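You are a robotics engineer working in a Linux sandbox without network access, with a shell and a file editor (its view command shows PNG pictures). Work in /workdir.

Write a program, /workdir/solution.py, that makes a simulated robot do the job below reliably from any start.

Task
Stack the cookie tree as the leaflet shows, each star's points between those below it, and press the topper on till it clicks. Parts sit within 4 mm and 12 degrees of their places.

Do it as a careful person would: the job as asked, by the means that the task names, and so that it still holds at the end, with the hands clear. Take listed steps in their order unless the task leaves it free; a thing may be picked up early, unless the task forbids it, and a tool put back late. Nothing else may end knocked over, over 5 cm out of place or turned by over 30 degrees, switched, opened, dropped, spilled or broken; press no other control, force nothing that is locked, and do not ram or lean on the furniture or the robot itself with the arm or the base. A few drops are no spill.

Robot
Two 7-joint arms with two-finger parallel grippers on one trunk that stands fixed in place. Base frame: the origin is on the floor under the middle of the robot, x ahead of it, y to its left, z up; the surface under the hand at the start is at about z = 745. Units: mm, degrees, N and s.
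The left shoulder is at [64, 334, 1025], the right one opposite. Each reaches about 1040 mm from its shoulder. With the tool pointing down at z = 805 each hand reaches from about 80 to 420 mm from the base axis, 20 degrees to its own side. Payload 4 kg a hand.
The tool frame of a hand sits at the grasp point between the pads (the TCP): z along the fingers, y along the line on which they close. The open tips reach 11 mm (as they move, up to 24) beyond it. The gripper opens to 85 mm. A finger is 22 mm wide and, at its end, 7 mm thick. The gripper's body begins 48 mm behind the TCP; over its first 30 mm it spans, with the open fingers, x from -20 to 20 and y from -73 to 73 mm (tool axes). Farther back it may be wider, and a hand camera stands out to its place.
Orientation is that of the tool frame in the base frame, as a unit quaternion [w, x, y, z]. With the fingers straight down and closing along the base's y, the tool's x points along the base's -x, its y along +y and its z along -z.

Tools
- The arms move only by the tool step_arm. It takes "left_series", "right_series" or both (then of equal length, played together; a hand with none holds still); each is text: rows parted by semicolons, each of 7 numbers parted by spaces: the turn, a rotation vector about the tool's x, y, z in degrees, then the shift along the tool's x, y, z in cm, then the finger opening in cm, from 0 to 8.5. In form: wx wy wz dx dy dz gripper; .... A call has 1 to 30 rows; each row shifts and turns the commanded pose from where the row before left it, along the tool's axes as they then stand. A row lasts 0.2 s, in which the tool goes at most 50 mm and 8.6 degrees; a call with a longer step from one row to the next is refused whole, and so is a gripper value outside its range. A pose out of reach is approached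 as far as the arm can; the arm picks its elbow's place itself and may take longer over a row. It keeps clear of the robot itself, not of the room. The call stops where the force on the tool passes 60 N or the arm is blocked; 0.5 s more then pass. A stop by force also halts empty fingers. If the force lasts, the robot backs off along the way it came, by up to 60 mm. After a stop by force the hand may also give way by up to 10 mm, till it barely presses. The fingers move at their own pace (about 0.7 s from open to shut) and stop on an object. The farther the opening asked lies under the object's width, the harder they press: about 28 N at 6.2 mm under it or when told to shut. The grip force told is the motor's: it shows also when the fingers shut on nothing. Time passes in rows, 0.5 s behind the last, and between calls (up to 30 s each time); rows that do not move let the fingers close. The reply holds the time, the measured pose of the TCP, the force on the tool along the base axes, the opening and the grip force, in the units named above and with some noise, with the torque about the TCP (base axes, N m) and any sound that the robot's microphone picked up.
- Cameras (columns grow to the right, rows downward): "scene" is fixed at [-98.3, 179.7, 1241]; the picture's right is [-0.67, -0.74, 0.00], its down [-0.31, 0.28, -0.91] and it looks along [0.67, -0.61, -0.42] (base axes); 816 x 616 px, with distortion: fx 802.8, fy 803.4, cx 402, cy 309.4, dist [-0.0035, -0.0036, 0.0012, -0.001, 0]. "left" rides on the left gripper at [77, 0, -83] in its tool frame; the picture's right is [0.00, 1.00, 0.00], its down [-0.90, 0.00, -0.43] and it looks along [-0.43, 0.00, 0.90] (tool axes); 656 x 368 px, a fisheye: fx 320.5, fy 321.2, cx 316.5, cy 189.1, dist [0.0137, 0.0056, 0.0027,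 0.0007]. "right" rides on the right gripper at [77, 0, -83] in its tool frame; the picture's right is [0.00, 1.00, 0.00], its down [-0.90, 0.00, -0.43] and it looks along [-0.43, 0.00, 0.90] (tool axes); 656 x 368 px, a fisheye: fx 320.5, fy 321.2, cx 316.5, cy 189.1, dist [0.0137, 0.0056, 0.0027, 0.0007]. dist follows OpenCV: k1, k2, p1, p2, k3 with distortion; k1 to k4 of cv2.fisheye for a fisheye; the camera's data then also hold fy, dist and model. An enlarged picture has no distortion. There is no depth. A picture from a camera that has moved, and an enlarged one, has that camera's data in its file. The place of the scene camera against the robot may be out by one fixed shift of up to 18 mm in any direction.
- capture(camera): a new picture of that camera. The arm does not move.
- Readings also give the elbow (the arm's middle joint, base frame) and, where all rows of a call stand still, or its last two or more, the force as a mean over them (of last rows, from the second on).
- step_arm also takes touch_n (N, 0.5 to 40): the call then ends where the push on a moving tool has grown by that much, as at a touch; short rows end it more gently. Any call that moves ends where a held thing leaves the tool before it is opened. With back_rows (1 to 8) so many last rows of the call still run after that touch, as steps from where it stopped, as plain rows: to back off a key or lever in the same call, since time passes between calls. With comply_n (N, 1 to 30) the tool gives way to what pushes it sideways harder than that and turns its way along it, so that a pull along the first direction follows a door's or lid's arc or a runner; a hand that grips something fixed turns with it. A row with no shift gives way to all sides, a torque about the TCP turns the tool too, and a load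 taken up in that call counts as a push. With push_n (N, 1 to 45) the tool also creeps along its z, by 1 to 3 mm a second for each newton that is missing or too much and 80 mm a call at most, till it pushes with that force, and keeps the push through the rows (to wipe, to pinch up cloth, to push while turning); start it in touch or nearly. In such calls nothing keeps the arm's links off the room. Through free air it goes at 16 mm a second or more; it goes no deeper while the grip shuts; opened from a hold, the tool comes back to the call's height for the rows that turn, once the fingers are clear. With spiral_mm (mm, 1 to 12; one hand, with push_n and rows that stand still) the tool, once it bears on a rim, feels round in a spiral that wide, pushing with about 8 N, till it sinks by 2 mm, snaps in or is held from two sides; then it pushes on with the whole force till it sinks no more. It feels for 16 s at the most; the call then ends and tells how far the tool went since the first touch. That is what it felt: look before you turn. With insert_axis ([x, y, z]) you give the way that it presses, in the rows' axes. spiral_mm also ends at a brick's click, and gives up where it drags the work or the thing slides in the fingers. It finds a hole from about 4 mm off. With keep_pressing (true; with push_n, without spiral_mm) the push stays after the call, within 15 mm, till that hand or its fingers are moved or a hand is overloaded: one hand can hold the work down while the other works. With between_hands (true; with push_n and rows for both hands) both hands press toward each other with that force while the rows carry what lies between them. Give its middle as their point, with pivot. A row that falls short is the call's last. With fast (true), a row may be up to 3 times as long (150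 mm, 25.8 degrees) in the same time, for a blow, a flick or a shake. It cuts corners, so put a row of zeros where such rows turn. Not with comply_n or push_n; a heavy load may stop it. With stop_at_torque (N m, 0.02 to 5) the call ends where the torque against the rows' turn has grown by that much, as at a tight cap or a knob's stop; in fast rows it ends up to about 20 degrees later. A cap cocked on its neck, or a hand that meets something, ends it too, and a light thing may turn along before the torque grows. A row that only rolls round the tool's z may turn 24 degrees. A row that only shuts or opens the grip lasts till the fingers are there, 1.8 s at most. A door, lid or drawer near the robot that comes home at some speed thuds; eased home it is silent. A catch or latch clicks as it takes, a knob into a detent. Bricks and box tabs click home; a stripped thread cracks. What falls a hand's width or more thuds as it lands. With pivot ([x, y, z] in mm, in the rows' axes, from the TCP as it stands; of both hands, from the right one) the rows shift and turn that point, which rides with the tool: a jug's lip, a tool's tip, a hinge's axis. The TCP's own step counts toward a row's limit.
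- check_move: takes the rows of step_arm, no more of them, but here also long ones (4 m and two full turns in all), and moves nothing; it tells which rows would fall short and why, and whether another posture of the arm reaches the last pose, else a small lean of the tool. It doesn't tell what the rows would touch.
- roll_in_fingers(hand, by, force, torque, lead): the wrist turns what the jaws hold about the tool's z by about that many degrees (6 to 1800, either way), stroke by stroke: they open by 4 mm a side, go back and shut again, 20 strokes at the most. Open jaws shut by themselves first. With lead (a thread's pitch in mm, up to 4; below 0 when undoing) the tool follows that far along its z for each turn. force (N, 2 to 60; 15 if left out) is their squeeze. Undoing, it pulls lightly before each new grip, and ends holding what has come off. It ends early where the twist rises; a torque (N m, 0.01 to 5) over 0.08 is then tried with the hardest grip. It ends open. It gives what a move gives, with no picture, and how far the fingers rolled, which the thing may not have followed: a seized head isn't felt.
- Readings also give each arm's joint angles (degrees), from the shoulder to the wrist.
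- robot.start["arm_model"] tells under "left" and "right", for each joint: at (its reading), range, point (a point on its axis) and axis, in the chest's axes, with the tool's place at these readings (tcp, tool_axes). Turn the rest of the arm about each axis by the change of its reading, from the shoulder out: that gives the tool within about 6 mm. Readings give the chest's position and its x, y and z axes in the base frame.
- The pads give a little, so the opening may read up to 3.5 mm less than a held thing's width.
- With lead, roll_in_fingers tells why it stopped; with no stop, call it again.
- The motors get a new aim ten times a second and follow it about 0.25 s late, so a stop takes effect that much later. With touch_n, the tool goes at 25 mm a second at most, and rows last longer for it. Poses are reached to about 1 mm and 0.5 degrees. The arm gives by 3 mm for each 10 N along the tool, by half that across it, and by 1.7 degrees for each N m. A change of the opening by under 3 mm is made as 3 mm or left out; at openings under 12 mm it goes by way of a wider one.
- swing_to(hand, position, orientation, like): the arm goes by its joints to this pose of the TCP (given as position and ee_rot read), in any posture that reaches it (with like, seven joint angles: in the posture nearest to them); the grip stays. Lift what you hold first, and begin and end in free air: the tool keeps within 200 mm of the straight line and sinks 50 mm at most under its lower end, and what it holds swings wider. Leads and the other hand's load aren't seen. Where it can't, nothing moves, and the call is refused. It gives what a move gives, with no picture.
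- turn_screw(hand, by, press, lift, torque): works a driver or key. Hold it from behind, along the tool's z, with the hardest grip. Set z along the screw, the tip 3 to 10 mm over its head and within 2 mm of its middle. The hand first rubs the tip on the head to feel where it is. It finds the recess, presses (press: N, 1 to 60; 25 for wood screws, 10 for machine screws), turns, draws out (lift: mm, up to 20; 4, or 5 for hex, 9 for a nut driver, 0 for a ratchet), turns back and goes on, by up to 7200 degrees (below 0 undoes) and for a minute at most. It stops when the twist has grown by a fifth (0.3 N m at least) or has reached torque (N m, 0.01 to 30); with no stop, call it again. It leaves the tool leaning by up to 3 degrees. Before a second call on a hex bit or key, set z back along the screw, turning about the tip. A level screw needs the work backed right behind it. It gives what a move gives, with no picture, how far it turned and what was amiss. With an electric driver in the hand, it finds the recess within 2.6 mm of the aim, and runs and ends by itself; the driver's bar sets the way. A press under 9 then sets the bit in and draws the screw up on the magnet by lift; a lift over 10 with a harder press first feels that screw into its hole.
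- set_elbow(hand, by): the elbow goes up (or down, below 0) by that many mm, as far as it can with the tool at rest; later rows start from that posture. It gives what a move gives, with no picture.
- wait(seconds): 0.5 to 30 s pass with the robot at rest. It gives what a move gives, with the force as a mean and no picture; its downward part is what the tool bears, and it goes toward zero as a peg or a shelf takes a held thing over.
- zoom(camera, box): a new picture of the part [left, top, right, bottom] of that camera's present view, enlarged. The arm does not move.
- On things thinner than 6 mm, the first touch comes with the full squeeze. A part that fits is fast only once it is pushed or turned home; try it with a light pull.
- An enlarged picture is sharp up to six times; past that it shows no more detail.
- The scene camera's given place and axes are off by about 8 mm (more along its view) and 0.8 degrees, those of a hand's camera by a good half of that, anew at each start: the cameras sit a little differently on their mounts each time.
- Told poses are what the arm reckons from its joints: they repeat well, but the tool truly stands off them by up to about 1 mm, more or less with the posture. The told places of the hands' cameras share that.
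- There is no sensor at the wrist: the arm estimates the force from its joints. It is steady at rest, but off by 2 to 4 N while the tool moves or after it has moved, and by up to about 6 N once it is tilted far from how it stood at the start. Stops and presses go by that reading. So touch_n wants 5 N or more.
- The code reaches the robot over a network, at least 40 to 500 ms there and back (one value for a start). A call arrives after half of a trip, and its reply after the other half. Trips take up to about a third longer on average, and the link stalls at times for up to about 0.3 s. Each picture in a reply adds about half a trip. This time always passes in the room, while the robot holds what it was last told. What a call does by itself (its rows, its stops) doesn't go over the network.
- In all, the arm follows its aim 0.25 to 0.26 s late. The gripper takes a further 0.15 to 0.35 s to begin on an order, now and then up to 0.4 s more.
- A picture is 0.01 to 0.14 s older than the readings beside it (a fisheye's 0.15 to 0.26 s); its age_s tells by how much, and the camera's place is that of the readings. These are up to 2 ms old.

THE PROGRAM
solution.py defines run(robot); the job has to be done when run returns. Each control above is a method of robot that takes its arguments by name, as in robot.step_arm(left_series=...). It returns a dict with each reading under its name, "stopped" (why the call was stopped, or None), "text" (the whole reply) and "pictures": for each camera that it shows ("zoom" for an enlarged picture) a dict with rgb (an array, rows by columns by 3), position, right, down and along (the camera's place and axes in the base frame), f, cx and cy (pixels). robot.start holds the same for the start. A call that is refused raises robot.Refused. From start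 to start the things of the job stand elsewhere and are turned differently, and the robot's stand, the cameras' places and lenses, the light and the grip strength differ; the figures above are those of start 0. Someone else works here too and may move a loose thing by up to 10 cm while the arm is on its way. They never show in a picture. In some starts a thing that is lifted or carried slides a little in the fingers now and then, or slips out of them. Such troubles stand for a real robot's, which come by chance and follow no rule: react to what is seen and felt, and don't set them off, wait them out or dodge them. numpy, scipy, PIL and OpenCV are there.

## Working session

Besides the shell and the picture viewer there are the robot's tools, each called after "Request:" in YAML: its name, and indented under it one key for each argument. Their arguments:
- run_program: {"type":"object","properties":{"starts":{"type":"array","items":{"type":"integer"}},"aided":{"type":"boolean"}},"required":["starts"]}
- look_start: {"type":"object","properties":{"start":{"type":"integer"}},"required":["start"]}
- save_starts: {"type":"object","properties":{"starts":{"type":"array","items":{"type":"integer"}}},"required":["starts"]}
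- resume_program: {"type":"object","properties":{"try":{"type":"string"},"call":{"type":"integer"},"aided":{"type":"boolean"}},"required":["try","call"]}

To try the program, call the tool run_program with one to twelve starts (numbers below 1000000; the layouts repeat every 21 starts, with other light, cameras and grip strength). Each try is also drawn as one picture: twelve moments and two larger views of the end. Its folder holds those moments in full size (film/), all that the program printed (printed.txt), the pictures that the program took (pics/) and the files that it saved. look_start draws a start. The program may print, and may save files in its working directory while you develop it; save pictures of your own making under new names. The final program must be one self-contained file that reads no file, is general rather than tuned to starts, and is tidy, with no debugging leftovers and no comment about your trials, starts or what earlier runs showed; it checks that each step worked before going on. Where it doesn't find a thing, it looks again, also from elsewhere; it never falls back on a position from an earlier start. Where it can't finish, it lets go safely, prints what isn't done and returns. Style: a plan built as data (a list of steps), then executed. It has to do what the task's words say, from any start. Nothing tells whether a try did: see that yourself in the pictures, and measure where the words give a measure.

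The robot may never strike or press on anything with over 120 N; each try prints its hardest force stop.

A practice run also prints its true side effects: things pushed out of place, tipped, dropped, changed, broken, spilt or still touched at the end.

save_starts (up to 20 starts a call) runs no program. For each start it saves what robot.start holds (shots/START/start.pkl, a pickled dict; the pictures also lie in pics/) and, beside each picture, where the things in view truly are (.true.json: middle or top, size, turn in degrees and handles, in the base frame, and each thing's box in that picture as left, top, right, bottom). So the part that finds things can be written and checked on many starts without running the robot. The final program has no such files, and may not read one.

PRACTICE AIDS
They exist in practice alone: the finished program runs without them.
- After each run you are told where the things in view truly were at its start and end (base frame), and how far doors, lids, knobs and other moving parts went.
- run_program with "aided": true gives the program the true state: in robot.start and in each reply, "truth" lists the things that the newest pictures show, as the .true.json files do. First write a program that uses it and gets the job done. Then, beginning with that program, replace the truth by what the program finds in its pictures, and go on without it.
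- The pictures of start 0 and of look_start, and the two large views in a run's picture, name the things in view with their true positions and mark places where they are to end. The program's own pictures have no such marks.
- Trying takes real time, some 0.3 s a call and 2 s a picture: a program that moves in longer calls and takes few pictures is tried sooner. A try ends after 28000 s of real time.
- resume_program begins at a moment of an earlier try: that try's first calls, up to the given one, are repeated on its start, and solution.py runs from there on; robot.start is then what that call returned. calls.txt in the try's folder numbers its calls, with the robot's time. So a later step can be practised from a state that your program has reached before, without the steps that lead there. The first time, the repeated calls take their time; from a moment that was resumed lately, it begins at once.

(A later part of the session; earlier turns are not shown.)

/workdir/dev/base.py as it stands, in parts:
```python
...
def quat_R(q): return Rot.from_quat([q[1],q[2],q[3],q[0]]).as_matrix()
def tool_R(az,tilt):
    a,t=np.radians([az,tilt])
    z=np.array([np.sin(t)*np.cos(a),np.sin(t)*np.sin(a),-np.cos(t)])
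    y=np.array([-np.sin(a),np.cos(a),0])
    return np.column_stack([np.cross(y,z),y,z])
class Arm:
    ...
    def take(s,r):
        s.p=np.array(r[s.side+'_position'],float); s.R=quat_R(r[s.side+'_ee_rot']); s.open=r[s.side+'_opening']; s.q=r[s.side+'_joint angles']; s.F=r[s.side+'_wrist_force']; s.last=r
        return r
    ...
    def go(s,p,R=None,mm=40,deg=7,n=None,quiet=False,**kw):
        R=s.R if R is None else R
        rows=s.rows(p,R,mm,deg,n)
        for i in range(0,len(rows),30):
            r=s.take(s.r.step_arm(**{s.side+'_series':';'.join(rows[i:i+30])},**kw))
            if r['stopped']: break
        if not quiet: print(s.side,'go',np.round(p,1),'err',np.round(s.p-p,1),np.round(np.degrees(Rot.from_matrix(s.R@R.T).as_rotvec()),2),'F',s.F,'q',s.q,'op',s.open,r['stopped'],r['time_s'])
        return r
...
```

View /workdir/pics/a.png

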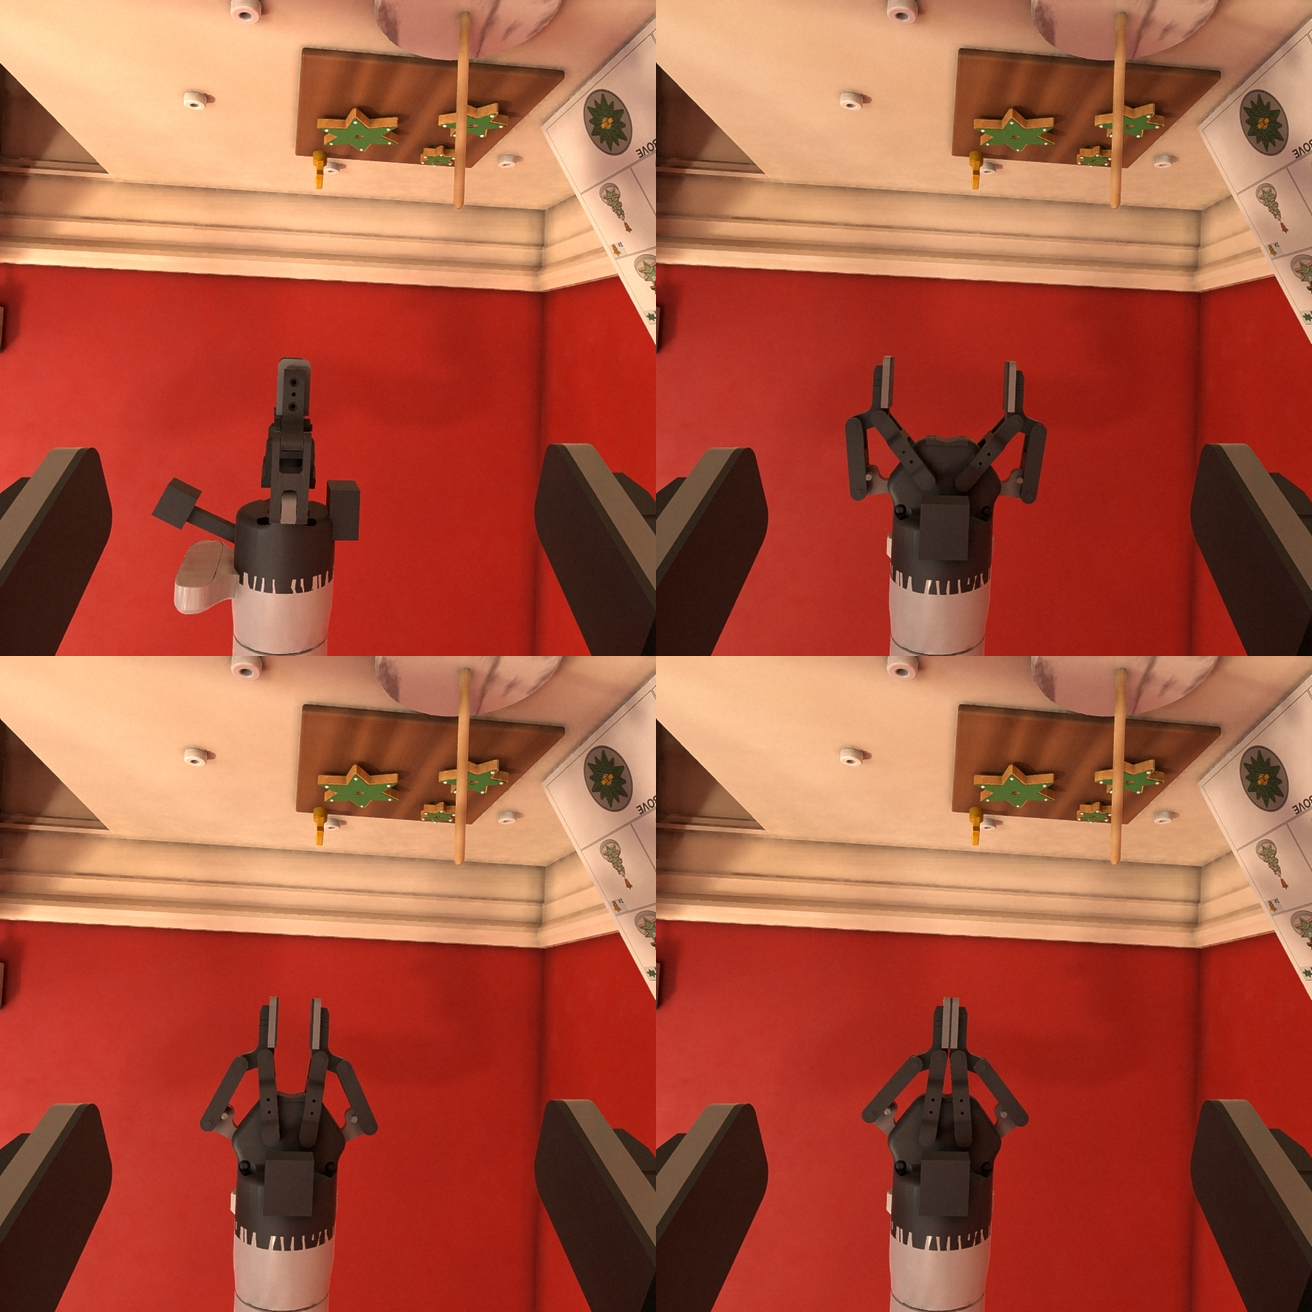

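```bash
cd /workdir; cat > dev/e2.py <<'E'
def run(robot):
    L=Arm(robot,'left'); R=Arm(robot,'right')
    L.go([400,200,1150],tool_R(0,0))
    R0=tool_R(30,40)
    P=np.array([520,-500,950.])
    R.go(P,R0)
    def raw(d,n=1,hold=0,**kw):
        p0=R.p.copy()
        t=R0.T@np.array(d,float)/10/n
        rows=[f'0 0 0 {t[0]:.5f} {t[1]:.5f} {t[2]:.5f} 8.5']*n+['0 0 0 0 0 0 8.5']*hold
        r=R.take(robot.step_arm(right_series=';'.join(rows),**kw))
        raw.c=raw.c+d
        print(d,n,hold,kw,'moved',np.round(R.p-p0,1),'vs cmd',np.round(R.p-raw.c,1),np.round(np.degrees(Rot.from_matrix(R.R@R0.T).as_rotvec()),1),R.F,r['stopped'],r['time_s'])
    raw.c=P.copy()
    for i in range(5): raw([0.3,0,0])
    for i in range(5): raw([-0.3,0,0])
    for i in range(3): raw([0,1,0])
    for i in range(3): raw([0,-1,0],hold=3)
    for i in range(4): raw([0,0,-20],n=4)
    raw([0,0,80],n=4)
    for i in range(4): raw([0,0,-20],n=4,touch_n=6)
    raw([0,0,80],n=4)
    raw([50,0,0],n=4); raw([-50,0,0],n=4);raw([0,50,0],n=4); raw([0,-50,0],n=4);
    raw([0,0,0],n=4)
    print(R.last['text'])
E
cat dev/base.py dev/e2.py > solution.py
python3 - <<'E'
import cv2,json,numpy as np,sys
sys.path.insert(0,'dev')
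from base import *
d='runs/004_start0/pics/'
outs=[]
for n,az in (('018',0),('020',90),('023',90)):
    im=cv2.imread(d+n+'_zoom.png'); c=json.load(open(d+n+'_zoom.json'))
    im=cv2.resize(im,None,fx=2.5,fy=2.5,interpolation=cv2.INTER_CUBIC)
    M=np.array([c['right'],c['down'],c['along']])
    def pr(p):
        q=M@(np.array([500.3,-450,1049.6])+tool_R(az,0)@p-c['position']); return (int(2.5*(c['f']*q[0]/q[2]+c['cx'])),int(2.5*(c['f']*q[1]/q[2]+c['cy'])))
    e=np.array([1,0,0.]) if az==0 else np.array([0,1,0.])
    for u in range(-100,101,20):
        cv2.line(im,pr(e*u+[0,0,40]),pr(e*u+[0,0,-200]),(255,255,0) if u else (0,255,0),1); cv2.putText(im,str(u),pr(e*u+[0,0,44]),0,.4,(255,255,255))
    for z in range(-200,41,20):
        cv2.line(im,pr(e*-100+[0,0,z]),pr(e*100+[0,0,z]),(255,255,0) if z else (0,255,0),1); cv2.putText(im,str(z),pr(e*100+[0,0,z]),0,.4,(255,255,255))
    outs.append(im[780:1640,320:1060])
cv2.imwrite('pics/a.png',np.hstack(outs[:2]+[outs[2][:,150:]]))
E
```

```text
(no output)
```

Request:
run_program:
  starts: [0]

```text
start 0: the program ran to its end; ended at 42 s after 33 calls; force stops 0; side effects: none; picture: runs/005_start0/film.png
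truly, at the start (base frame, mm): marble cookie stand middle [621.0, -436.0, 832.0], turned 2.0 degrees; giant star cookie middle [572.0, -190.0, 766.0], turned -90.0 degrees; ring mint middle [514.0, -390.0, 751.0], turned 92.0 degrees; large star cookie middle [572.0, -680.0, 766.0], turned -77.0 degrees; ring mint middle [448.0, -482.0, 751.0], turned 142.0 degrees; broad star cookie middle [694.0, -245.0, 766.0], turned -64.0 degrees; ring mint middle [472.0, -24.0, 751.0], turned 108.0 degrees; medium star cookie middle [694.0, -625.0, 766.0], turned -51.0 degrees; ring mint middle [554.0, -862.0, 751.0], turned -73.0 degrees; small star cookie middle [687.0, -130.0, 766.0], turned -38.0 degrees; ring mint middle [379.0, -664.0, 751.0], turned 99.0 degrees; tiny star cookie middle [687.0, -740.0, 766.0], turned -25.0 degrees; ring mint middle [798.0, -780.0, 751.0], turned -16.0 degrees; gold sugar topper middle [532.0, -790.0, 781.0], turned -90.0 degrees; pale cooling board middle [627.0, -195.0, 753.0], turned -90.0 degrees
truly, at the end (base frame, mm): marble cookie stand middle [621.0, -436.0, 832.0], turned 2.0 degrees; giant star cookie middle [572.0, -190.0, 766.0], turned -90.0 degrees; ring mint middle [514.0, -390.0, 751.0], turned 92.0 degrees; large star cookie middle [572.0, -680.0, 766.0], turned -77.0 degrees; ring mint middle [448.0, -482.0, 751.0], turned 142.0 degrees; broad star cookie middle [694.0, -245.0, 766.0], turned -64.0 degrees; ring mint middle [472.0, -24.0, 751.0], turned 108.0 degrees; medium star cookie middle [694.0, -625.0, 766.0], turned -51.0 degrees; ring mint middle [554.0, -862.0, 751.0], turned -73.0 degrees; small star cookie middle [687.0, -130.0, 766.0], turned -38.0 degrees; ring mint middle [379.0, -664.0, 751.0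], turned 99.0 degrees; tiny star cookie middle [687.0, -740.0, 766.0], turned -25.0 degrees; ring mint middle [798.0, -780.0, 751.0], turned -16.0 degrees; gold sugar topper middle [532.0, -790.0, 781.0], turned -90.0 degrees; dark cooling board middle [627.0, -675.0, 753.0], turned -90.0 degrees; cookie tree leaflet middle [878.0, -450.0, 878.0], turned -88.0 degrees
 cmd [0.2 0.1 0.4] [ 0.1 -0.1  0. ] [1.4, -0.2, -0.4] None 21.4
[0, 0, -20] 4 0 {} moved [ -0.2  -0.2 -20. ] vs cmd [ 0.  -0.1  0.4] [ 0.  -0.1 -0.2] [1.5, 0.3, -0.9] None 22.9
[0, 0, -20] 4 0 {} moved [  0.2   0.2 -20.1] vs cmd [0.2 0.1 0.3] [ 0.1 -0.1  0. ] [1.8, -0.1, -0.9] None 24.3
[0, 0, -20] 4 0 {} moved [ -0.4  -0.9 -19.3] vs cmd [-0.2 -0.8  1. ] [ 0.1 -0.1  0. ] [1.6, 0.0, -1.0] None 25.8
[0, 0, 80] 4 0 {} moved [ 0.2  1.2 80.2] vs cmd [0.  0.4 1.2] [-0.1  0.  -0. ] [0.5, -0.3, -1.5] None 27.2
[0, 0, -20] 4 0 {'touch_n': 6} moved [ -0.1  -0.5 -20.5] vs cmd [-0.1 -0.1  0.7] [ 0.2 -0.   0. ] [1.0, -0.8, -0.6] None 28.7
[0, 0, -20] 4 0 {'touch_n': 6} moved [  0.4  -0.4 -19.2] vs cmd [ 0.3 -0.5  1.5] [ 0.1 -0.1  0. ] [1.3, -0.2, -1.7] None 30.1
[0, 0, -20] 4 0 {'touch_n': 6} moved [  0.4   0.6 -20.3] vs cmd [0.7 0.1 1.2] [ 0.1 -0.  -0. ] [1.4, -0.2, -1.3] None 31.6
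[0, 0, -20] 4 0 {'touch_n': 6} moved [ -0.8  -0.8 -19.6] vs cmd [-0.1 -0.7  1.6] [ 0.  -0.1 -0.2] [1.4, -0.1, -1.8] None 33.0
[0, 0, 80] 4 0 {} moved [-0.1  1.  80.4] vs cmd [-0.2  0.3  2. ] [-0.1  0.  -0. ] [2.0, -0.2, -3.4] None 34.4
[50, 0, 0] 4 0 {} moved [50.6  0.3 -0.9] vs cmd [0.4 0.6 1.1] [ 0.   0.1 -0. ] [0.6, -0.1, -0.8] None 35.9
[-50, 0, 0] 4 0 {} moved [-50.5  -0.5   0. ] vs cmd [-0.1  0.1  1.1] [ 0.  -0.1 -0.2] [1.4, 0.2, -0.8] None 37.3
[0, 50, 0] 4 0 {} moved [ 0.2 50.1  0.3] vs cmd [0.1 0.2 1.4] [ 0.  -0.1 -0.2] [1.2, -1.3, -1.7] None 38.8
[0, -50, 0] 4 0 {} moved [ -0.8 -50.5  -0.4] vs cmd [-0.7 -0.3  1. ] [ 0.1 -0.  -0. ] [0.8, -0.2, -2.2] None 40.2
[0, 0, 0] 4 0 {} moved [0.  0.3 0.1] vs cmd [-0.7  0.   1.1] [ 0.1 -0.1  0. ] [1.1, -0.2, -2.1] None 41.6
time_s: 41.6
left_position: [400.1, 199.9, 1149.9]
left_ee_rot: [0.0, 0.0, 1.0, 0.0]
left_wrist_force: [0.1, -0.1, -0.6]
left_mean force: [0.08, -0.11, -0.63]
left_moment: [-0.06, -0.02, 0.14]
left_opening: 85.2
left_grip_force: 0.0
left_joint angles: [25.7, 6.7, 5.9, 80.2, -0.7, 93.1, 160.1]
left_elbow: [107.0, 313.1, 1443.0]
right_position: [519.3, -500.0, 951.1]
right_ee_rot: [0.331, -0.243, 0.907, 0.089]
right_wrist_force: [1.1, -0.2, -2.1]
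right_mean force: [1.01, -0.17, -2.19]
right_moment: [0.15, -0.12, 0.11]
right_opening: 85.2
right_grip_force: 0.1
right_joint angles: [-51.0, 24.5, -10.3, 110.6, -52.1, 44.5, -69.7]
right_elbow: [164.8, -468.0, 1408.1]
right joints allow a turn about the tool's z of: [110.0, -350.0]
chest position: [0.1, -0.0, 1024.7]
chest axes: [[1.0, 0.0, 0.0], [0.0, 1.0, 0.0], [0.0, 0.0, 1.0]]
```

View /workdir/pics/a.png

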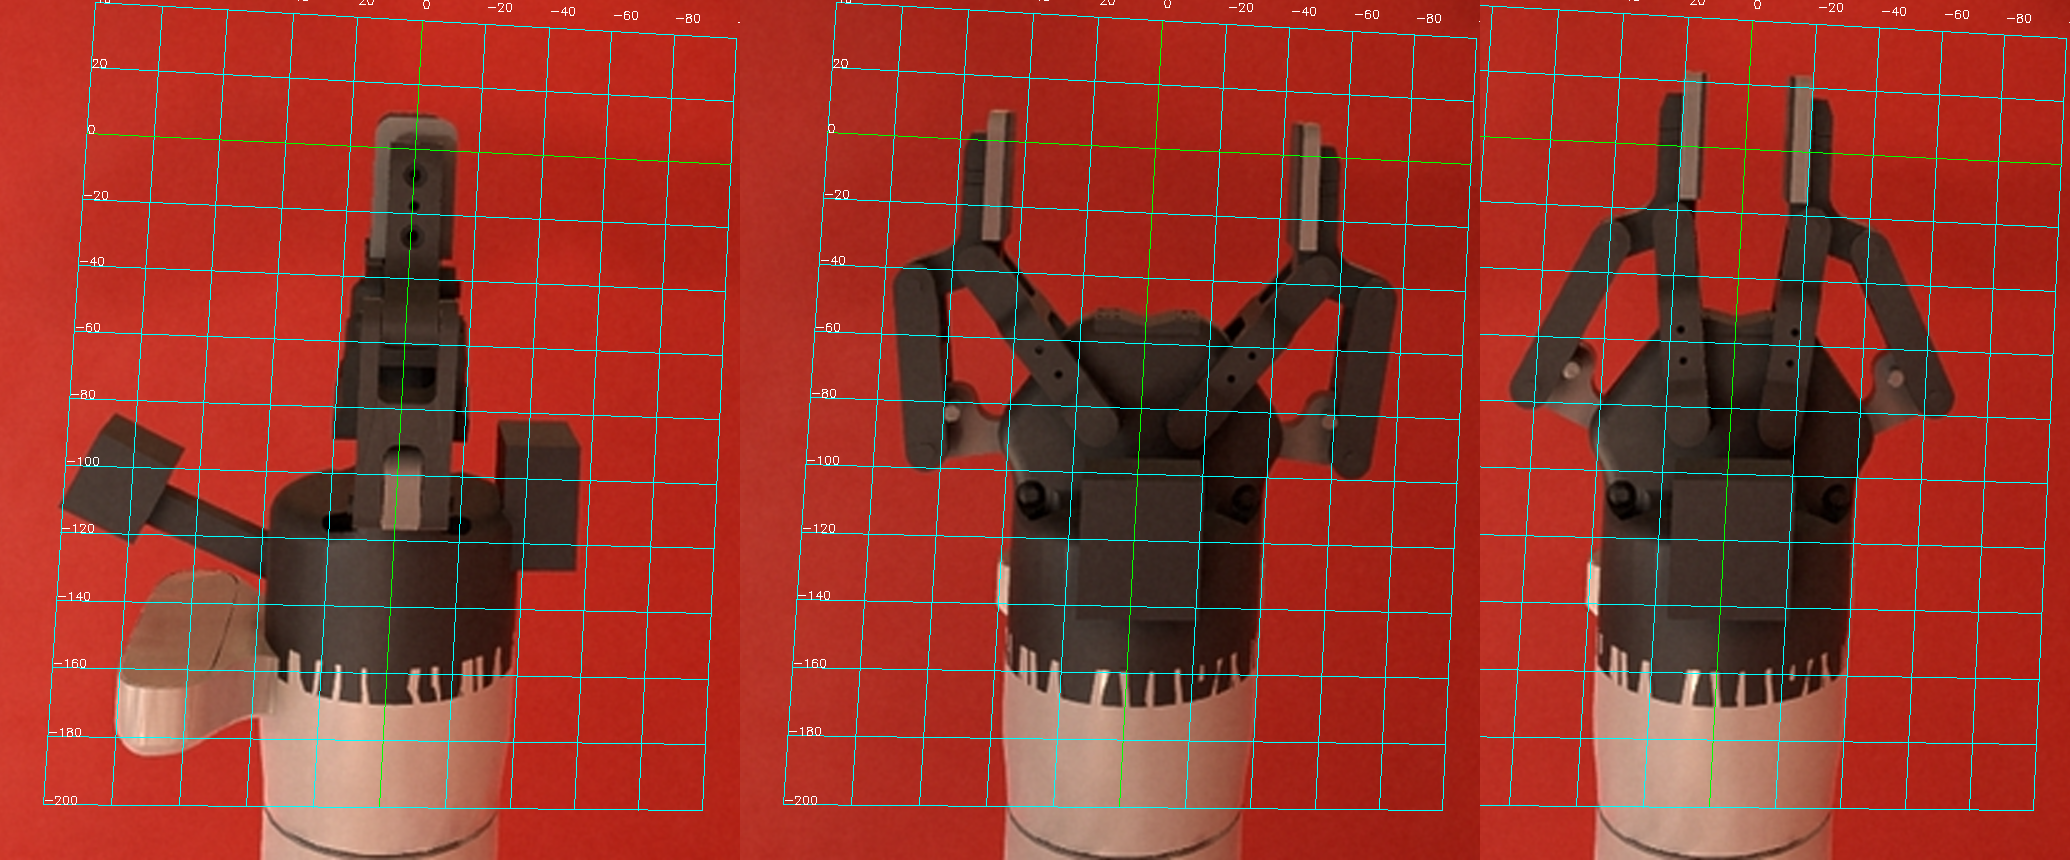

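```bash
cd /workdir; head -20 runs/005_start0/printed.txt; grep -h leaflet -l shots/*/pics/*.true.json | head; python3 - <<'E'
import json,glob
S=set()
for s in range(40):
    for f in glob.glob(f'shots/{s}/pics/*.true.json'):
        for t in json.load(open(f))['things']:
            S.add((t['name'],tuple(t['size'])))
print(sorted(S))
import pickle,numpy as np
for s in range(0,12):
    d=pickle.load(open(f'shots/{s}/start.pkl','rb'))
    p=d['pictures']['right']
    import sys; sys.path.insert(0,'dev')
    from base import *
    R=quat_R(d['right_ee_rot'])
    print(s,p['f'],p['cx'],p['cy'],p['fy'],p['dist'],p['rgb'].shape,np.round(R.T@(p['position']-d['right_position']),1),np.round(R.T@p['along'],3),d['right_joint angles'])
E
```

```text
left go [ 400  200 1150] err [-0.3  0.5  0.3] [-0.11  0.    0.11] F [-0.3, -1.2, -0.3] q [25.7, 6.6, 6.0, 80.3, -0.8, 93.1, 160.2] op 85.2 None 2.4
right go [ 520. -500.  950.] err [-0.2 -0.6  0. ] [-0.06  0.04 -0.05] F [0.8, -0.2, -1.1] q [-51.3, 24.7, -10.7, 110.6, -51.7, 44.2, -69.9] op 85.2 None 4.7
[0.3, 0, 0] 1 0 {} moved [ 0.4  0.  -0.3] vs cmd [-0.1 -0.6 -0.3] [ 0.  -0.1 -0.2] [0.2, -0.1, -1.2] None 5.6
[0.3, 0, 0] 1 0 {} moved [0.9 0.9 0.2] vs cmd [ 0.5  0.3 -0.1] [ 0.1 -0.1  0. ] [0.4, -0.3, -1.5] None 6.4
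[0.3, 0, 0] 1 0 {} moved [-0.1 -0.1  0. ] vs cmd [ 0.1  0.2 -0.1] [ 0.1 -0.1  0. ] [0.5, -0.3, -1.6] None 7.2
[0.3, 0, 0] 1 0 {} moved [0. 0. 0.] vs cmd [-0.2  0.2 -0.1] [ 0.1 -0.1  0. ] [0.4, -0.3, -1.5] None 8.1
[0.3, 0, 0] 1 0 {} moved [0. 0. 0.] vs cmd [-0.5  0.2 -0.1] [ 0.1 -0.1  0. ] [0.4, -0.2, -1.6] None 8.9
[-0.3, 0, 0] 1 0 {} moved [0. 0. 0.] vs cmd [-0.2  0.2 -0.1] [ 0.1 -0.1  0. ] [0.4, -0.2, -1.6] None 9.8
[-0.3, 0, 0] 1 0 {} moved [0. 0. 0.] vs cmd [ 0.1  0.2 -0.1] [ 0.1 -0.1  0. ] [0.5, -0.3, -1.5] None 10.6
[-0.3, 0, 0] 1 0 {} moved [0. 0. 0.] vs cmd [ 0.4  0.2 -0.1] [ 0.1 -0.1  0. ] [0.4, -0.2, -1.6] None 11.5
[-0.3, 0, 0] 1 0 {} moved [0. 0. 0.] vs cmd [ 0.7  0.2 -0.1] [ 0.1 -0.1  0. ] [0.4, -0.2, -1.5] None 12.3
[-0.3, 0, 0] 1 0 {} moved [-0.7 -0.7  0.2] vs cmd [ 0.3 -0.5  0.1] [ 0.1 -0.1  0. ] [0.5, 0.0, -1.1] None 13.2
[0, 1, 0] 1 0 {} moved [-0.1  1.3 -0.3] vs cmd [ 0.2 -0.2 -0.2] [ 0.1 -0.1  0. ] [1.7, -0.3, -1.2] None 14.0
[0, 1, 0] 1 0 {} moved [0.  1.6 0.3] vs cmd [0.2 0.4 0.1] [ 0.1 -0.1  0. ] [0.9, -1.0, -1.6] None 14.8
[0, 1, 0] 1 0 {} moved [ 0.  -0.2  0. ] vs cmd [ 0.2 -0.8  0.1] [ 0.1 -0.1  0. ] [0.9, -1.1, -1.6] None 15.7
[0, -1, 0] 1 3 {} moved [0. 0. 0.] vs cmd [0.2 0.2 0.1] [ 0.1 -0.1  0. ] [0.9, -1.0, -1.7] None 17.1
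[0, -1, 0] 1 3 {} moved [-0.2 -1.5 -0.1] vs cmd [ 0.  -0.3  0. ] [ 0.1 -0.1  0. ] [1.2, -1.1, -2.1] None 18.6
[0, -1, 0] 1 3 {} moved [ 0.2 -1.3  0.1] vs cmd [ 0.2 -0.6  0.1] [ 0.1 -0.1  0. ] [0.4, -0.9, -2.0] None 20.0
[0, 0, -20] 4 0 {} moved [  0.    0.7 -19.7] vs cmd [0.2 0.1 0.4] [ 0.1 -0.1  0. ] [1.4, -0.2, -0.4] None 21.4
[0, 0, -20] 4 0 {} moved [ -0.2  -0.2 -20. ] vs cmd [ 0.  -0.1  0.4] [ 0.  -0.1 -0.2] [1.5, 0.3, -0.9] None 22.9
shots/24/pics/000_left.true.json
shots/24/pics/000_right.true.json
shots/24/pics/000_scene.true.json
shots/25/pics/000_left.true.json
shots/25/pics/000_right.true.json
shots/25/pics/000_scene.true.json
[('broad star cookie', (95.0, 84.0, 11.0)), ('cookie tree leaflet', (420.0, 193.0, 265.0)), ('dark cooling board', (270.0, 260.0, 16.0)), ('giant star cookie', (125.0, 110.0, 11.0)), ('gold sugar topper', (40.0, 21.0, 52.0)), ('large star cookie', (110.0, 97.0, 11.0)), ('marble cookie stand', (140.0, 140.0, 174.0)), ('medium star cookie', (80.0, 71.0, 11.0)), ('pale cooling board', (270.0, 260.0, 16.0)), ('ring mint', (25.0, 25.0, 12.0)), ('small star cookie', (65.0, 58.0, 11.0)), ('tiny star cookie', (52.0, 47.0, 11.0))]
0 320.5 316.5 189.1 321.2 [0.0137 0.0056 0.0027 0.0007] (368, 656, 3) [ 77.    0.  -83.9] [-0.43  -0.001  0.903] [-0.1, 3.6, 28.9, 96.2, -1.7, 80.8, -150.9]
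1 320.5 316.5 189.1 321.2 [0.0137 0.0056 0.0027 0.0007] (368, 656, 3) [ 77.   0. -84.] [-0.431 -0.     0.902] [-14.1, 14.6, 27.1, 82.9, -6.7, 84.0, -138.9]
2 320.5 316.5 189.1 321.2 [0.0137 0.0056 0.0027 0.0007] (368, 656, 3) [ 76.9  -0.2 -84.1] [-0.431 -0.     0.903] [-5.3, 9.4, 30.4, 106.4, -5.2, 65.5, -142.4]
3 320.5 316.5 189.1 321.2 [0.0137 0.0056 0.0027 0.0007] (368, 656, 3) [ 76.6  -0.1 -84.1] [-0.429  0.     0.903] [26.0, 15.5, 58.5, 88.0, -13.2, 83.7, -147.0]
4 320.5 316.5 189.1 321.2 [0.0137 0.0056 0.0027 0.0007] (368, 656, 3) [ 76.6   0.  -84.1] [-0.43  -0.001  0.903] [12.6, 16.5, 49.3, 82.4, -12.5, 86.7, -143.7]
5 320.5 316.5 189.1 321.2 [0.0137 0.0056 0.0027 0.0007] (368, 656, 3) [ 76.8  -0.1 -84.1] [-0.43   0.001  0.903] [-28.7, 27.1, 15.4, 81.6, -7.3, 72.3, -135.3]
6 320.5 316.5 189.1 321.2 [0.0137 0.0056 0.0027 0.0007] (368, 656, 3) [ 77.1   0.2 -84.2] [-0.43  -0.001  0.903] [-46.0, 26.5, 40.3, 80.5, -17.1, 79.3, -93.4]
7 320.5 316.5 189.1 321.2 [0.0137 0.0056 0.0027 0.0007] (368, 656, 3) [ 76.6  -0.3 -84.3] [-0.429  0.     0.904] [14.3, 17.7, 50.9, 81.5, -13.6, 87.2, -144.0]
8 320.5 316.5 189.1 321.2 [0.0137 0.0056 0.0027 0.0007] (368, 656, 3) [ 77.1  -0.1 -84.2] [-0.43  -0.     0.903] [17.2, 16.1, 53.0, 86.8, -12.9, 83.5, -143.8]
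9 320.5 316.5 189.1 321.2 [0.0137 0.0056 0.0027 0.0007] (368, 656, 3) [ 77.2  -0.  -83.9] [-0.43  -0.001  0.903] [-17.8, 24.6, 27.4, 79.8, -11.3, 78.4, -134.6]
10 320.5 316.5 189.1 321.2 [0.0137 0.0056 0.0027 0.0007] (368, 656, 3) [ 77.   -0.1 -83.7] [-0.431  0.001  0.903] [-4.8, 3.7, 27.0, 101.8, -1.7, 75.0, -147.9]
11 320.5 316.5 189.1 321.2 [0.0137 0.0056 0.0027 0.0007] (368, 656, 3) [ 79.2   0.2 -83. ] [-0.431 -0.002  0.902] [-13.3, 27.3, 28.6, 80.8, -13.1, 75.2, -137.4]
```

```bash
cd /workdir; cat >> dev/base.py <<'E'

class View:
    def __init__(s,pic):
        s.rgb=pic.get('rgb'); s.pos=np.array(pic['position'],float); s.M=np.array([pic['right'],pic['down'],pic['along']],float)
        s.f=np.array([pic['f'],pic.get('fy',pic['f'])]); s.c=np.array([pic['cx'],pic['cy']]); s.k=pic.get('dist'); s.fish=pic.get('model')=='fisheye'
    def proj(s,P):
        q=(np.asarray(P,float)-s.pos)@s.M.T
        if s.fish:
            r=np.hypot(q[...,0],q[...,1])+1e-9; t=np.arctan2(r,q[...,2]); k=s.k
            td=t*(1+k[0]*t**2+k[1]*t**4+k[2]*t**6+k[3]*t**8)
            return q[...,:2]*(td/r)[...,None]*s.f+s.c
        return q[...,:2]/q[...,2:]*s.f+s.c
FISH=dict(f=320.5,fy=321.2,cx=316.5,cy=189.1,dist=[0.0137,0.0056,0.0027,0.0007],model='fisheye')
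def zoom_at(robot,A,P,rad):
    v=View(dict(FISH,position=A.p+A.R@[77,0,-84],right=A.R@[0,1,0],down=A.R@[-.903,0,-.43],along=A.R@[-.43,0,.903]))
    u=v.proj(P); h=max(55,320*rad/np.linalg.norm(P-v.pos))
    box=[int(max(0,u[0]-h)),int(max(0,u[1]-h)),int(min(656,u[0]+h)),int(min(368,u[1]+h))]
    return robot.zoom(camera=A.side,box=box)
def truth(robot):
    return robot.start['truth']
E
cat > dev/e3.py <<'E'
def run(robot):
    L=Arm(robot,'left'); R=Arm(robot,'right')
    L.go([350,300,1150],tool_R(0,0))
    T=truth(robot)
    for n in ['small','broad','giant','medium','tiny','large']:
        c=np.array([t for t in T if t['name'].startswith(n)][0]['centre'])
        az=np.degrees(np.arctan2(c[1]+334,c[0]-64))+20
        Rt=tool_R(az,-10)
        R.go(c+[0,0,250]-Rt@[77,0,-84]-25*np.array([np.cos(np.radians(az)),np.sin(np.radians(az)),0]),Rt)
        zoom_at(robot,R,c,75)
    c=np.array([532,-790,781.])
    for az,tilt,h in ((0,30,30),(0,0,90),(-20,10,100),(60,30,40)):
        R.go([R.p[0],R.p[1],900]);R.go(c+[0,0,h+10],tool_R(az,tilt)); zoom_at(robot,R,c,35)
    c=np.array([448,-482,751.])
    R.go([R.p[0],R.p[1],900]);
    for az,tilt,h in ((30,0,70),(30,38,80),(30,38,20)):
        R.go(c+[0,0,h],tool_R(az,tilt)); zoom_at(robot,R,c,20)
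    R.go([448,-482,970])
    c=np.array([621,-436,919.])
    R.go(c+[0,0,30],tool_R(10,38)); zoom_at(robot,R,c,20);robot.capture(camera='right')
E
cat dev/base.py dev/e3.py > solution.py
python3 - <<'E'
import json,glob,pickle,numpy as np,sys
sys.path.insert(0,'dev')
from base import *
for s in range(40):
    d=pickle.load(open(f'shots/{s}/start.pkl','rb'))
    p=d['pictures']['right'];R=quat_R(d['right_ee_rot'])
    lf=[(t['centre'],t['yaw']) for f in glob.glob(f'shots/{s}/pics/*.true.json') for t in json.load(open(f))['things'] if 'leaf' in t['name']]
    if s>10: print(s,p['f'],p['cx'],np.round(R.T@(p['position']-d['right_position'])),np.round(R.T@p['along'],2),lf[:1])
E
```

```text
11 320.5 316.5 [ 79.   0. -83.] [-0.43 -0.    0.9 ] []
12 320.5 316.5 [ 77.   0. -85.] [-0.43  0.    0.9 ] []
13 320.5 316.5 [ 77.  -0. -84.] [-0.43 -0.    0.9 ] []
14 320.5 316.5 [ 77.   0. -84.] [-0.43 -0.    0.9 ] []
15 320.5 316.5 [ 77.   0. -84.] [-0.43 -0.    0.9 ] []
16 320.5 316.5 [ 77.   0. -84.] [-0.43  0.    0.9 ] []
17 320.5 316.5 [ 77.   0. -84.] [-0.43  0.    0.9 ] []
18 320.5 316.5 [ 77.   0. -84.] [-0.43  0.    0.9 ] []
19 320.5 316.5 [ 77.  -0. -84.] [-0.43  0.    0.9 ] []
20 320.5 316.5 [ 77.   0. -84.] [-0.43 -0.    0.9 ] []
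21 320.5 316.5 [ 77.  -0. -84.] [-0.43 -0.    0.9 ] []
22 320.5 316.5 [ 75.   0. -81.] [-0.43 -0.    0.9 ] []
23 320.5 316.5 [ 77.   0. -84.] [-0.43 -0.    0.9 ] []
24 320.5 316.5 [ 77.   0. -84.] [-0.43 -0.    0.9 ] [([880.0, -421.0, 878.0], -90.0)]
25 320.5 316.5 [ 77.   0. -85.] [-0.43 -0.    0.9 ] [([871.0, -486.0, 878.0], -90.0)]
26 320.5 316.5 [ 77.  -0. -84.] [-0.43 -0.    0.9 ] []
27 320.5 316.5 [ 77.  -0. -84.] [-0.43  0.    0.9 ] []
28 320.5 316.5 [ 77.  -0. -84.] [-0.43  0.    0.9 ] []
29 320.5 316.5 [ 77.  -0. -84.] [-0.43  0.    0.9 ] []
30 320.5 316.5 [ 77.   0. -84.] [-0.43 -0.    0.9 ] []
31 320.5 316.5 [ 77.   0. -84.] [-0.43  0.    0.9 ] []
32 320.5 316.5 [ 77.   0. -84.] [-0.43 -0.    0.9 ] []
33 320.5 316.5 [ 77.  -0. -84.] [-0.43  0.    0.9 ] []
34 320.5 316.5 [ 77.  -0. -84.] [-0.43  0.    0.9 ] []
35 320.5 316.5 [ 77.   0. -84.] [-0.43  0.    0.9 ] []
36 320.5 316.5 [ 77.  -0. -84.] [-0.43  0.    0.9 ] []
37 320.5 316.5 [ 77.   0. -84.] [-0.43  0.    0.9 ] []
38 320.5 316.5 [ 77.   0. -84.] [-0.43 -0.    0.9 ] []
39 320.5 316.5 [ 77.  -0. -84.] [-0.43  0.    0.9 ] []
```

Request:
run_program:
  starts: [0]
  aided: true

```text
start 0: the program ran to its end; ended at 48 s after 36 calls; force stops 0; side effects: none; picture: runs/006_start0/film.png
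truly, at the start (base frame, mm): marble cookie stand middle [621.0, -436.0, 832.0], turned 2.0 degrees; giant star cookie middle [572.0, -190.0, 766.0], turned -90.0 degrees; ring mint middle [514.0, -390.0, 751.0], turned 92.0 degrees; large star cookie middle [572.0, -680.0, 766.0], turned -77.0 degrees; ring mint middle [448.0, -482.0, 751.0], turned 142.0 degrees; broad star cookie middle [694.0, -245.0, 766.0], turned -64.0 degrees; ring mint middle [472.0, -24.0, 751.0], turned 108.0 degrees; medium star cookie middle [694.0, -625.0, 766.0], turned -51.0 degrees; ring mint middle [554.0, -862.0, 751.0], turned -73.0 degrees; small star cookie middle [687.0, -130.0, 766.0], turned -38.0 degrees; ring mint middle [379.0, -664.0, 751.0], turned 99.0 degrees; tiny star cookie middle [687.0, -740.0, 766.0], turned -25.0 degrees; ring mint middle [798.0, -780.0, 751.0], turned -16.0 degrees; gold sugar topper middle [532.0, -790.0, 781.0], turned -90.0 degrees; pale cooling board middle [627.0, -195.0, 753.0], turned -90.0 degrees
truly, at the end (base frame, mm): marble cookie stand middle [621.0, -436.0, 832.0], turned 2.0 degrees; giant star cookie middle [572.0, -190.0, 766.0], turned -90.0 degrees; ring mint middle [514.0, -390.0, 751.0], turned 92.0 degrees; large star cookie middle [572.0, -680.0, 766.0], turned -77.0 degrees; ring mint middle [448.0, -482.0, 751.0], turned 142.0 degrees; broad star cookie middle [694.0, -245.0, 766.0], turned -64.0 degrees; ring mint middle [472.0, -24.0, 751.0], turned 108.0 degrees; medium star cookie middle [694.0, -625.0, 766.0], turned -51.0 degrees; ring mint middle [554.0, -862.0, 751.0], turned -73.0 degrees; small star cookie middle [687.0, -130.0, 766.0], turned -38.0 degrees; ring mint middle [379.0, -664.0, 751.0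], turned 99.0 degrees; tiny star cookie middle [687.0, -740.0, 766.0], turned -25.0 degrees; ring mint middle [798.0, -780.0, 751.0], turned -16.0 degrees; gold sugar topper middle [532.0, -790.0, 781.0], turned -90.0 degrees; cookie tree leaflet middle [878.0, -450.0, 878.0], turned -88.0 degrees; dark cooling board middle [627.0, -675.0, 753.0], turned -90.0 degrees
right go [ 722.3 -748.2  919.9] err [-27.5 244.7   0.7] [-0.07 -0.23 19.19] F [0.4, 0.1, -0.7] q [-13.6, 73.2, 11.5, 1.8, -7.6, 114.1, -158.6] op 85.2 None 18.5
right go [ 607.1 -688.9  919.9] err [ 0.1 -0.3  1.8] [-0.17 -0.04  0.55] F [0.4, -0.4, 0.0] q [-30.6, 69.8, 17.2, 9.7, -12.7, 110.2, -159.4] op 85.2 None 21.6
right go [ 607.2 -689.2  900. ] err [ 0.3 -0.3 -0.4] [0. 0. 0.] F [1.4, 1.2, -0.6] q [-29.6, 68.5, 17.2, 17.0, -12.3, 104.4, -158.5] op 85.2 None 22.8
right go [ 532. -790.  821.] err [-0.1  1.8  1.2] [ 0.03  0.09 -0.11] F [0.6, 0.1, -0.8] q [-59.9, 50.1, -8.2, 81.4, -32.2, 35.4, -100.2] op 85.2 None 25.1
right go [ 531.9 -788.2  900. ] err [-0.7 -0.8 -0.5] [ 0.06  0.11 -0.22] F [1.4, -0.7, -1.9] q [-57.9, 43.5, -4.4, 77.8, -30.5, 45.0, -105.9] op 85.2 None 26.3
right go [ 532. -790.  881.] err [-0.4 -1.1  0.9] [-0.23 -0.11  0.  ] F [0.6, -0.4, -0.4] q [-39.8, 56.5, 13.6, 46.0, -11.5, 78.2, -130.3] op 85.2 None 27.9
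right go [ 531.6 -791.1  900. ] err [ 0.8  0.5 -2.2] [ 0.11 -0.11  0.11] F [0.3, 0.2, -0.5] q [-39.8, 56.0, 13.8, 44.1, -11.6, 80.6, -130.4] op 85.2 None 29.0
right go [ 532. -790.  891.] err [0.  0.2 1. ] [-0.03  0.22 -0.35] F [0.4, 0.5, -0.3] q [-40.0, 48.6, 14.1, 61.8, -17.0, 62.5, -144.9] op 85.2 None 31.2
right go [ 532.  -789.8  900. ] err [-0.4  0.3 -0.5] [0. 0. 0.] F [0.5, 0.1, -0.3] q [-39.9, 48.2, 14.2, 61.3, -16.9, 63.5, -145.0] op 85.2 None 32.3
right go [ 532. -790.  831.] err [ 0.   0.4 -0.1] [ 0.23  0.01 -0.04] F [0.4, -0.6, -0.7] q [-58.6, 73.7, -11.0, 25.2, -16.8, 94.3, -65.1] op 85.2 None 35.4
right go [ 532.  -789.6  900. ] err [ 0.7 -0.3  0.5] [-0.24  0.03 -0.19] F [1.4, 0.8, -1.4] q [-57.8, 71.9, -10.9, 16.5, -17.5, 103.7, -69.3] op 85.2 None 36.7
right go [ 448. -482.  821.] err [-2.2  0.1 -0.2] [-0.1  -0.5   0.13] F [1.3, -0.5, -0.5] q [-17.5, 32.0, 5.9, 111.2, -5.4, 36.7, -123.0] op 85.2 None 39.5
right go [ 448. -482.  831.] err [ 0.8 -0.2  0.4] [0.03 0.43 0.21] F [0.7, 1.0, -1.6] q [-79.6, 43.9, -45.3, 126.2, -35.1, 12.1, -69.9] op 85.2 None 41.6
right go [ 448. -482.  771.] err [-0.7  0.6 -0.2] [ 0.25 -0.11 -0.02] F [1.6, -0.2, -0.2] q [-80.6, 57.1, -46.7, 127.5, -33.1, 0.4, -64.4] op 85.2 None 42.8
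right go [ 448 -482  970] err [0.2 0.1 0.1] [-0.13  0.23 -0.15] F [0.7, -0.4, -1.5] q [-84.0, 21.0, -45.8, 118.1, -34.4, 39.4, -82.9] op 85.2 None 44.9
right go [ 621. -436.  949.] err [-0.3 -0.1 -0.3] [-0.07  0.03  0.05] F [1.7, 0.3, -1.1] q [-36.8, 25.9, -22.1, 109.1, -33.0, 15.3, -120.7] op 85.2 None 47.4
```

```bash
cd /workdir; cat > dev/sheet.py <<'E'
import sys,cv2,numpy as np,glob
def sheet(files,out,cols=4,w=480,h=None):
    h=h or w
    ims=[]
    for f in files:
        im=cv2.imread(f) if isinstance(f,str) else f
        s=min(w/im.shape[1],h/im.shape[0]); im=cv2.resize(im,None,fx=s,fy=s,interpolation=cv2.INTER_AREA if s<1 else cv2.INTER_CUBIC)
        c=np.zeros((h,w,3),np.uint8); c[:im.shape[0],:im.shape[1]]=im[:h,:w]
        if isinstance(f,str): cv2.putText(c,f.split('/')[-1][:-4],(4,14),0,.5,(255,255,0))
        ims.append(c)
    while len(ims)%cols: ims.append(np.zeros((h,w,3),np.uint8))
    cv2.imwrite(out,np.vstack([np.hstack(ims[i:i+cols]) for i in range(0,len(ims),cols)]))
if __name__=='__main__':
    sheet(sys.argv[4:],sys.argv[1],int(sys.argv[2]),int(sys.argv[3]))
E
python3 dev/sheet.py pics/a.png 4 440 runs/006_start0/pics/*zoom.png runs/006_start0/pics/0[1-9]*right.png; head -7 runs/006_start0/printed.txt
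```

```text
left go [ 350  300 1150] err [ 0.5 -1.4  0.4] [0. 0. 0.] F [-0.3, -0.4, -0.7] q [19.6, -3.4, 12.6, 90.6, 0.7, 92.7, 173.1] op 85.2 None 3.4
right go [ 715.5 -107.6  919.9] err [-27.5 -29.3  12.6] [ 0.21 -0.92 -3.3 ] F [0.0, -0.7, 0.1] q [18.9, 71.0, 14.0, 4.5, -10.4, 113.1, -161.9] op 85.2 None 7.5
right go [ 726.  -228.   919.9] err [-27.1  59.4   7.3] [ 0.66 -0.85  4.93] F [1.6, 0.4, -0.7] q [15.3, 73.0, 5.3, 1.2, -2.4, 114.4, -161.3] op 85.2 None 12.1
right go [ 601.4 -168.8  919.9] err [-0.4  0.5  0.1] [-0.26 -0.09 -0.28] F [1.1, 0.3, -0.4] q [20.8, 47.8, 5.7, 57.4, -0.6, 84.4, -160.9] op 85.2 None 14.3
right go [ 730.1 -628.   919.9] err [-35.2 126.6   1. ] [-0.13 -0.23 11.36] F [1.2, 0.7, 0.1] q [-13.3, 72.9, 11.5, 2.4, -7.6, 113.9, -158.3] op 85.2 None 17.4
right go [ 722.3 -748.2  919.9] err [-27.5 244.7   0.7] [-0.07 -0.23 19.19] F [0.4, 0.1, -0.7] q [-13.6, 73.2, 11.5, 1.8, -7.6, 114.1, -158.6] op 85.2 None 18.5
right go [ 607.1 -688.9  919.9] err [ 0.1 -0.3  1.8] [-0.17 -0.04  0.55] F [0.4, -0.4, 0.0] q [-30.6, 69.8, 17.2, 9.7, -12.7, 110.2, -159.4] op 85.2 None 21.6
```

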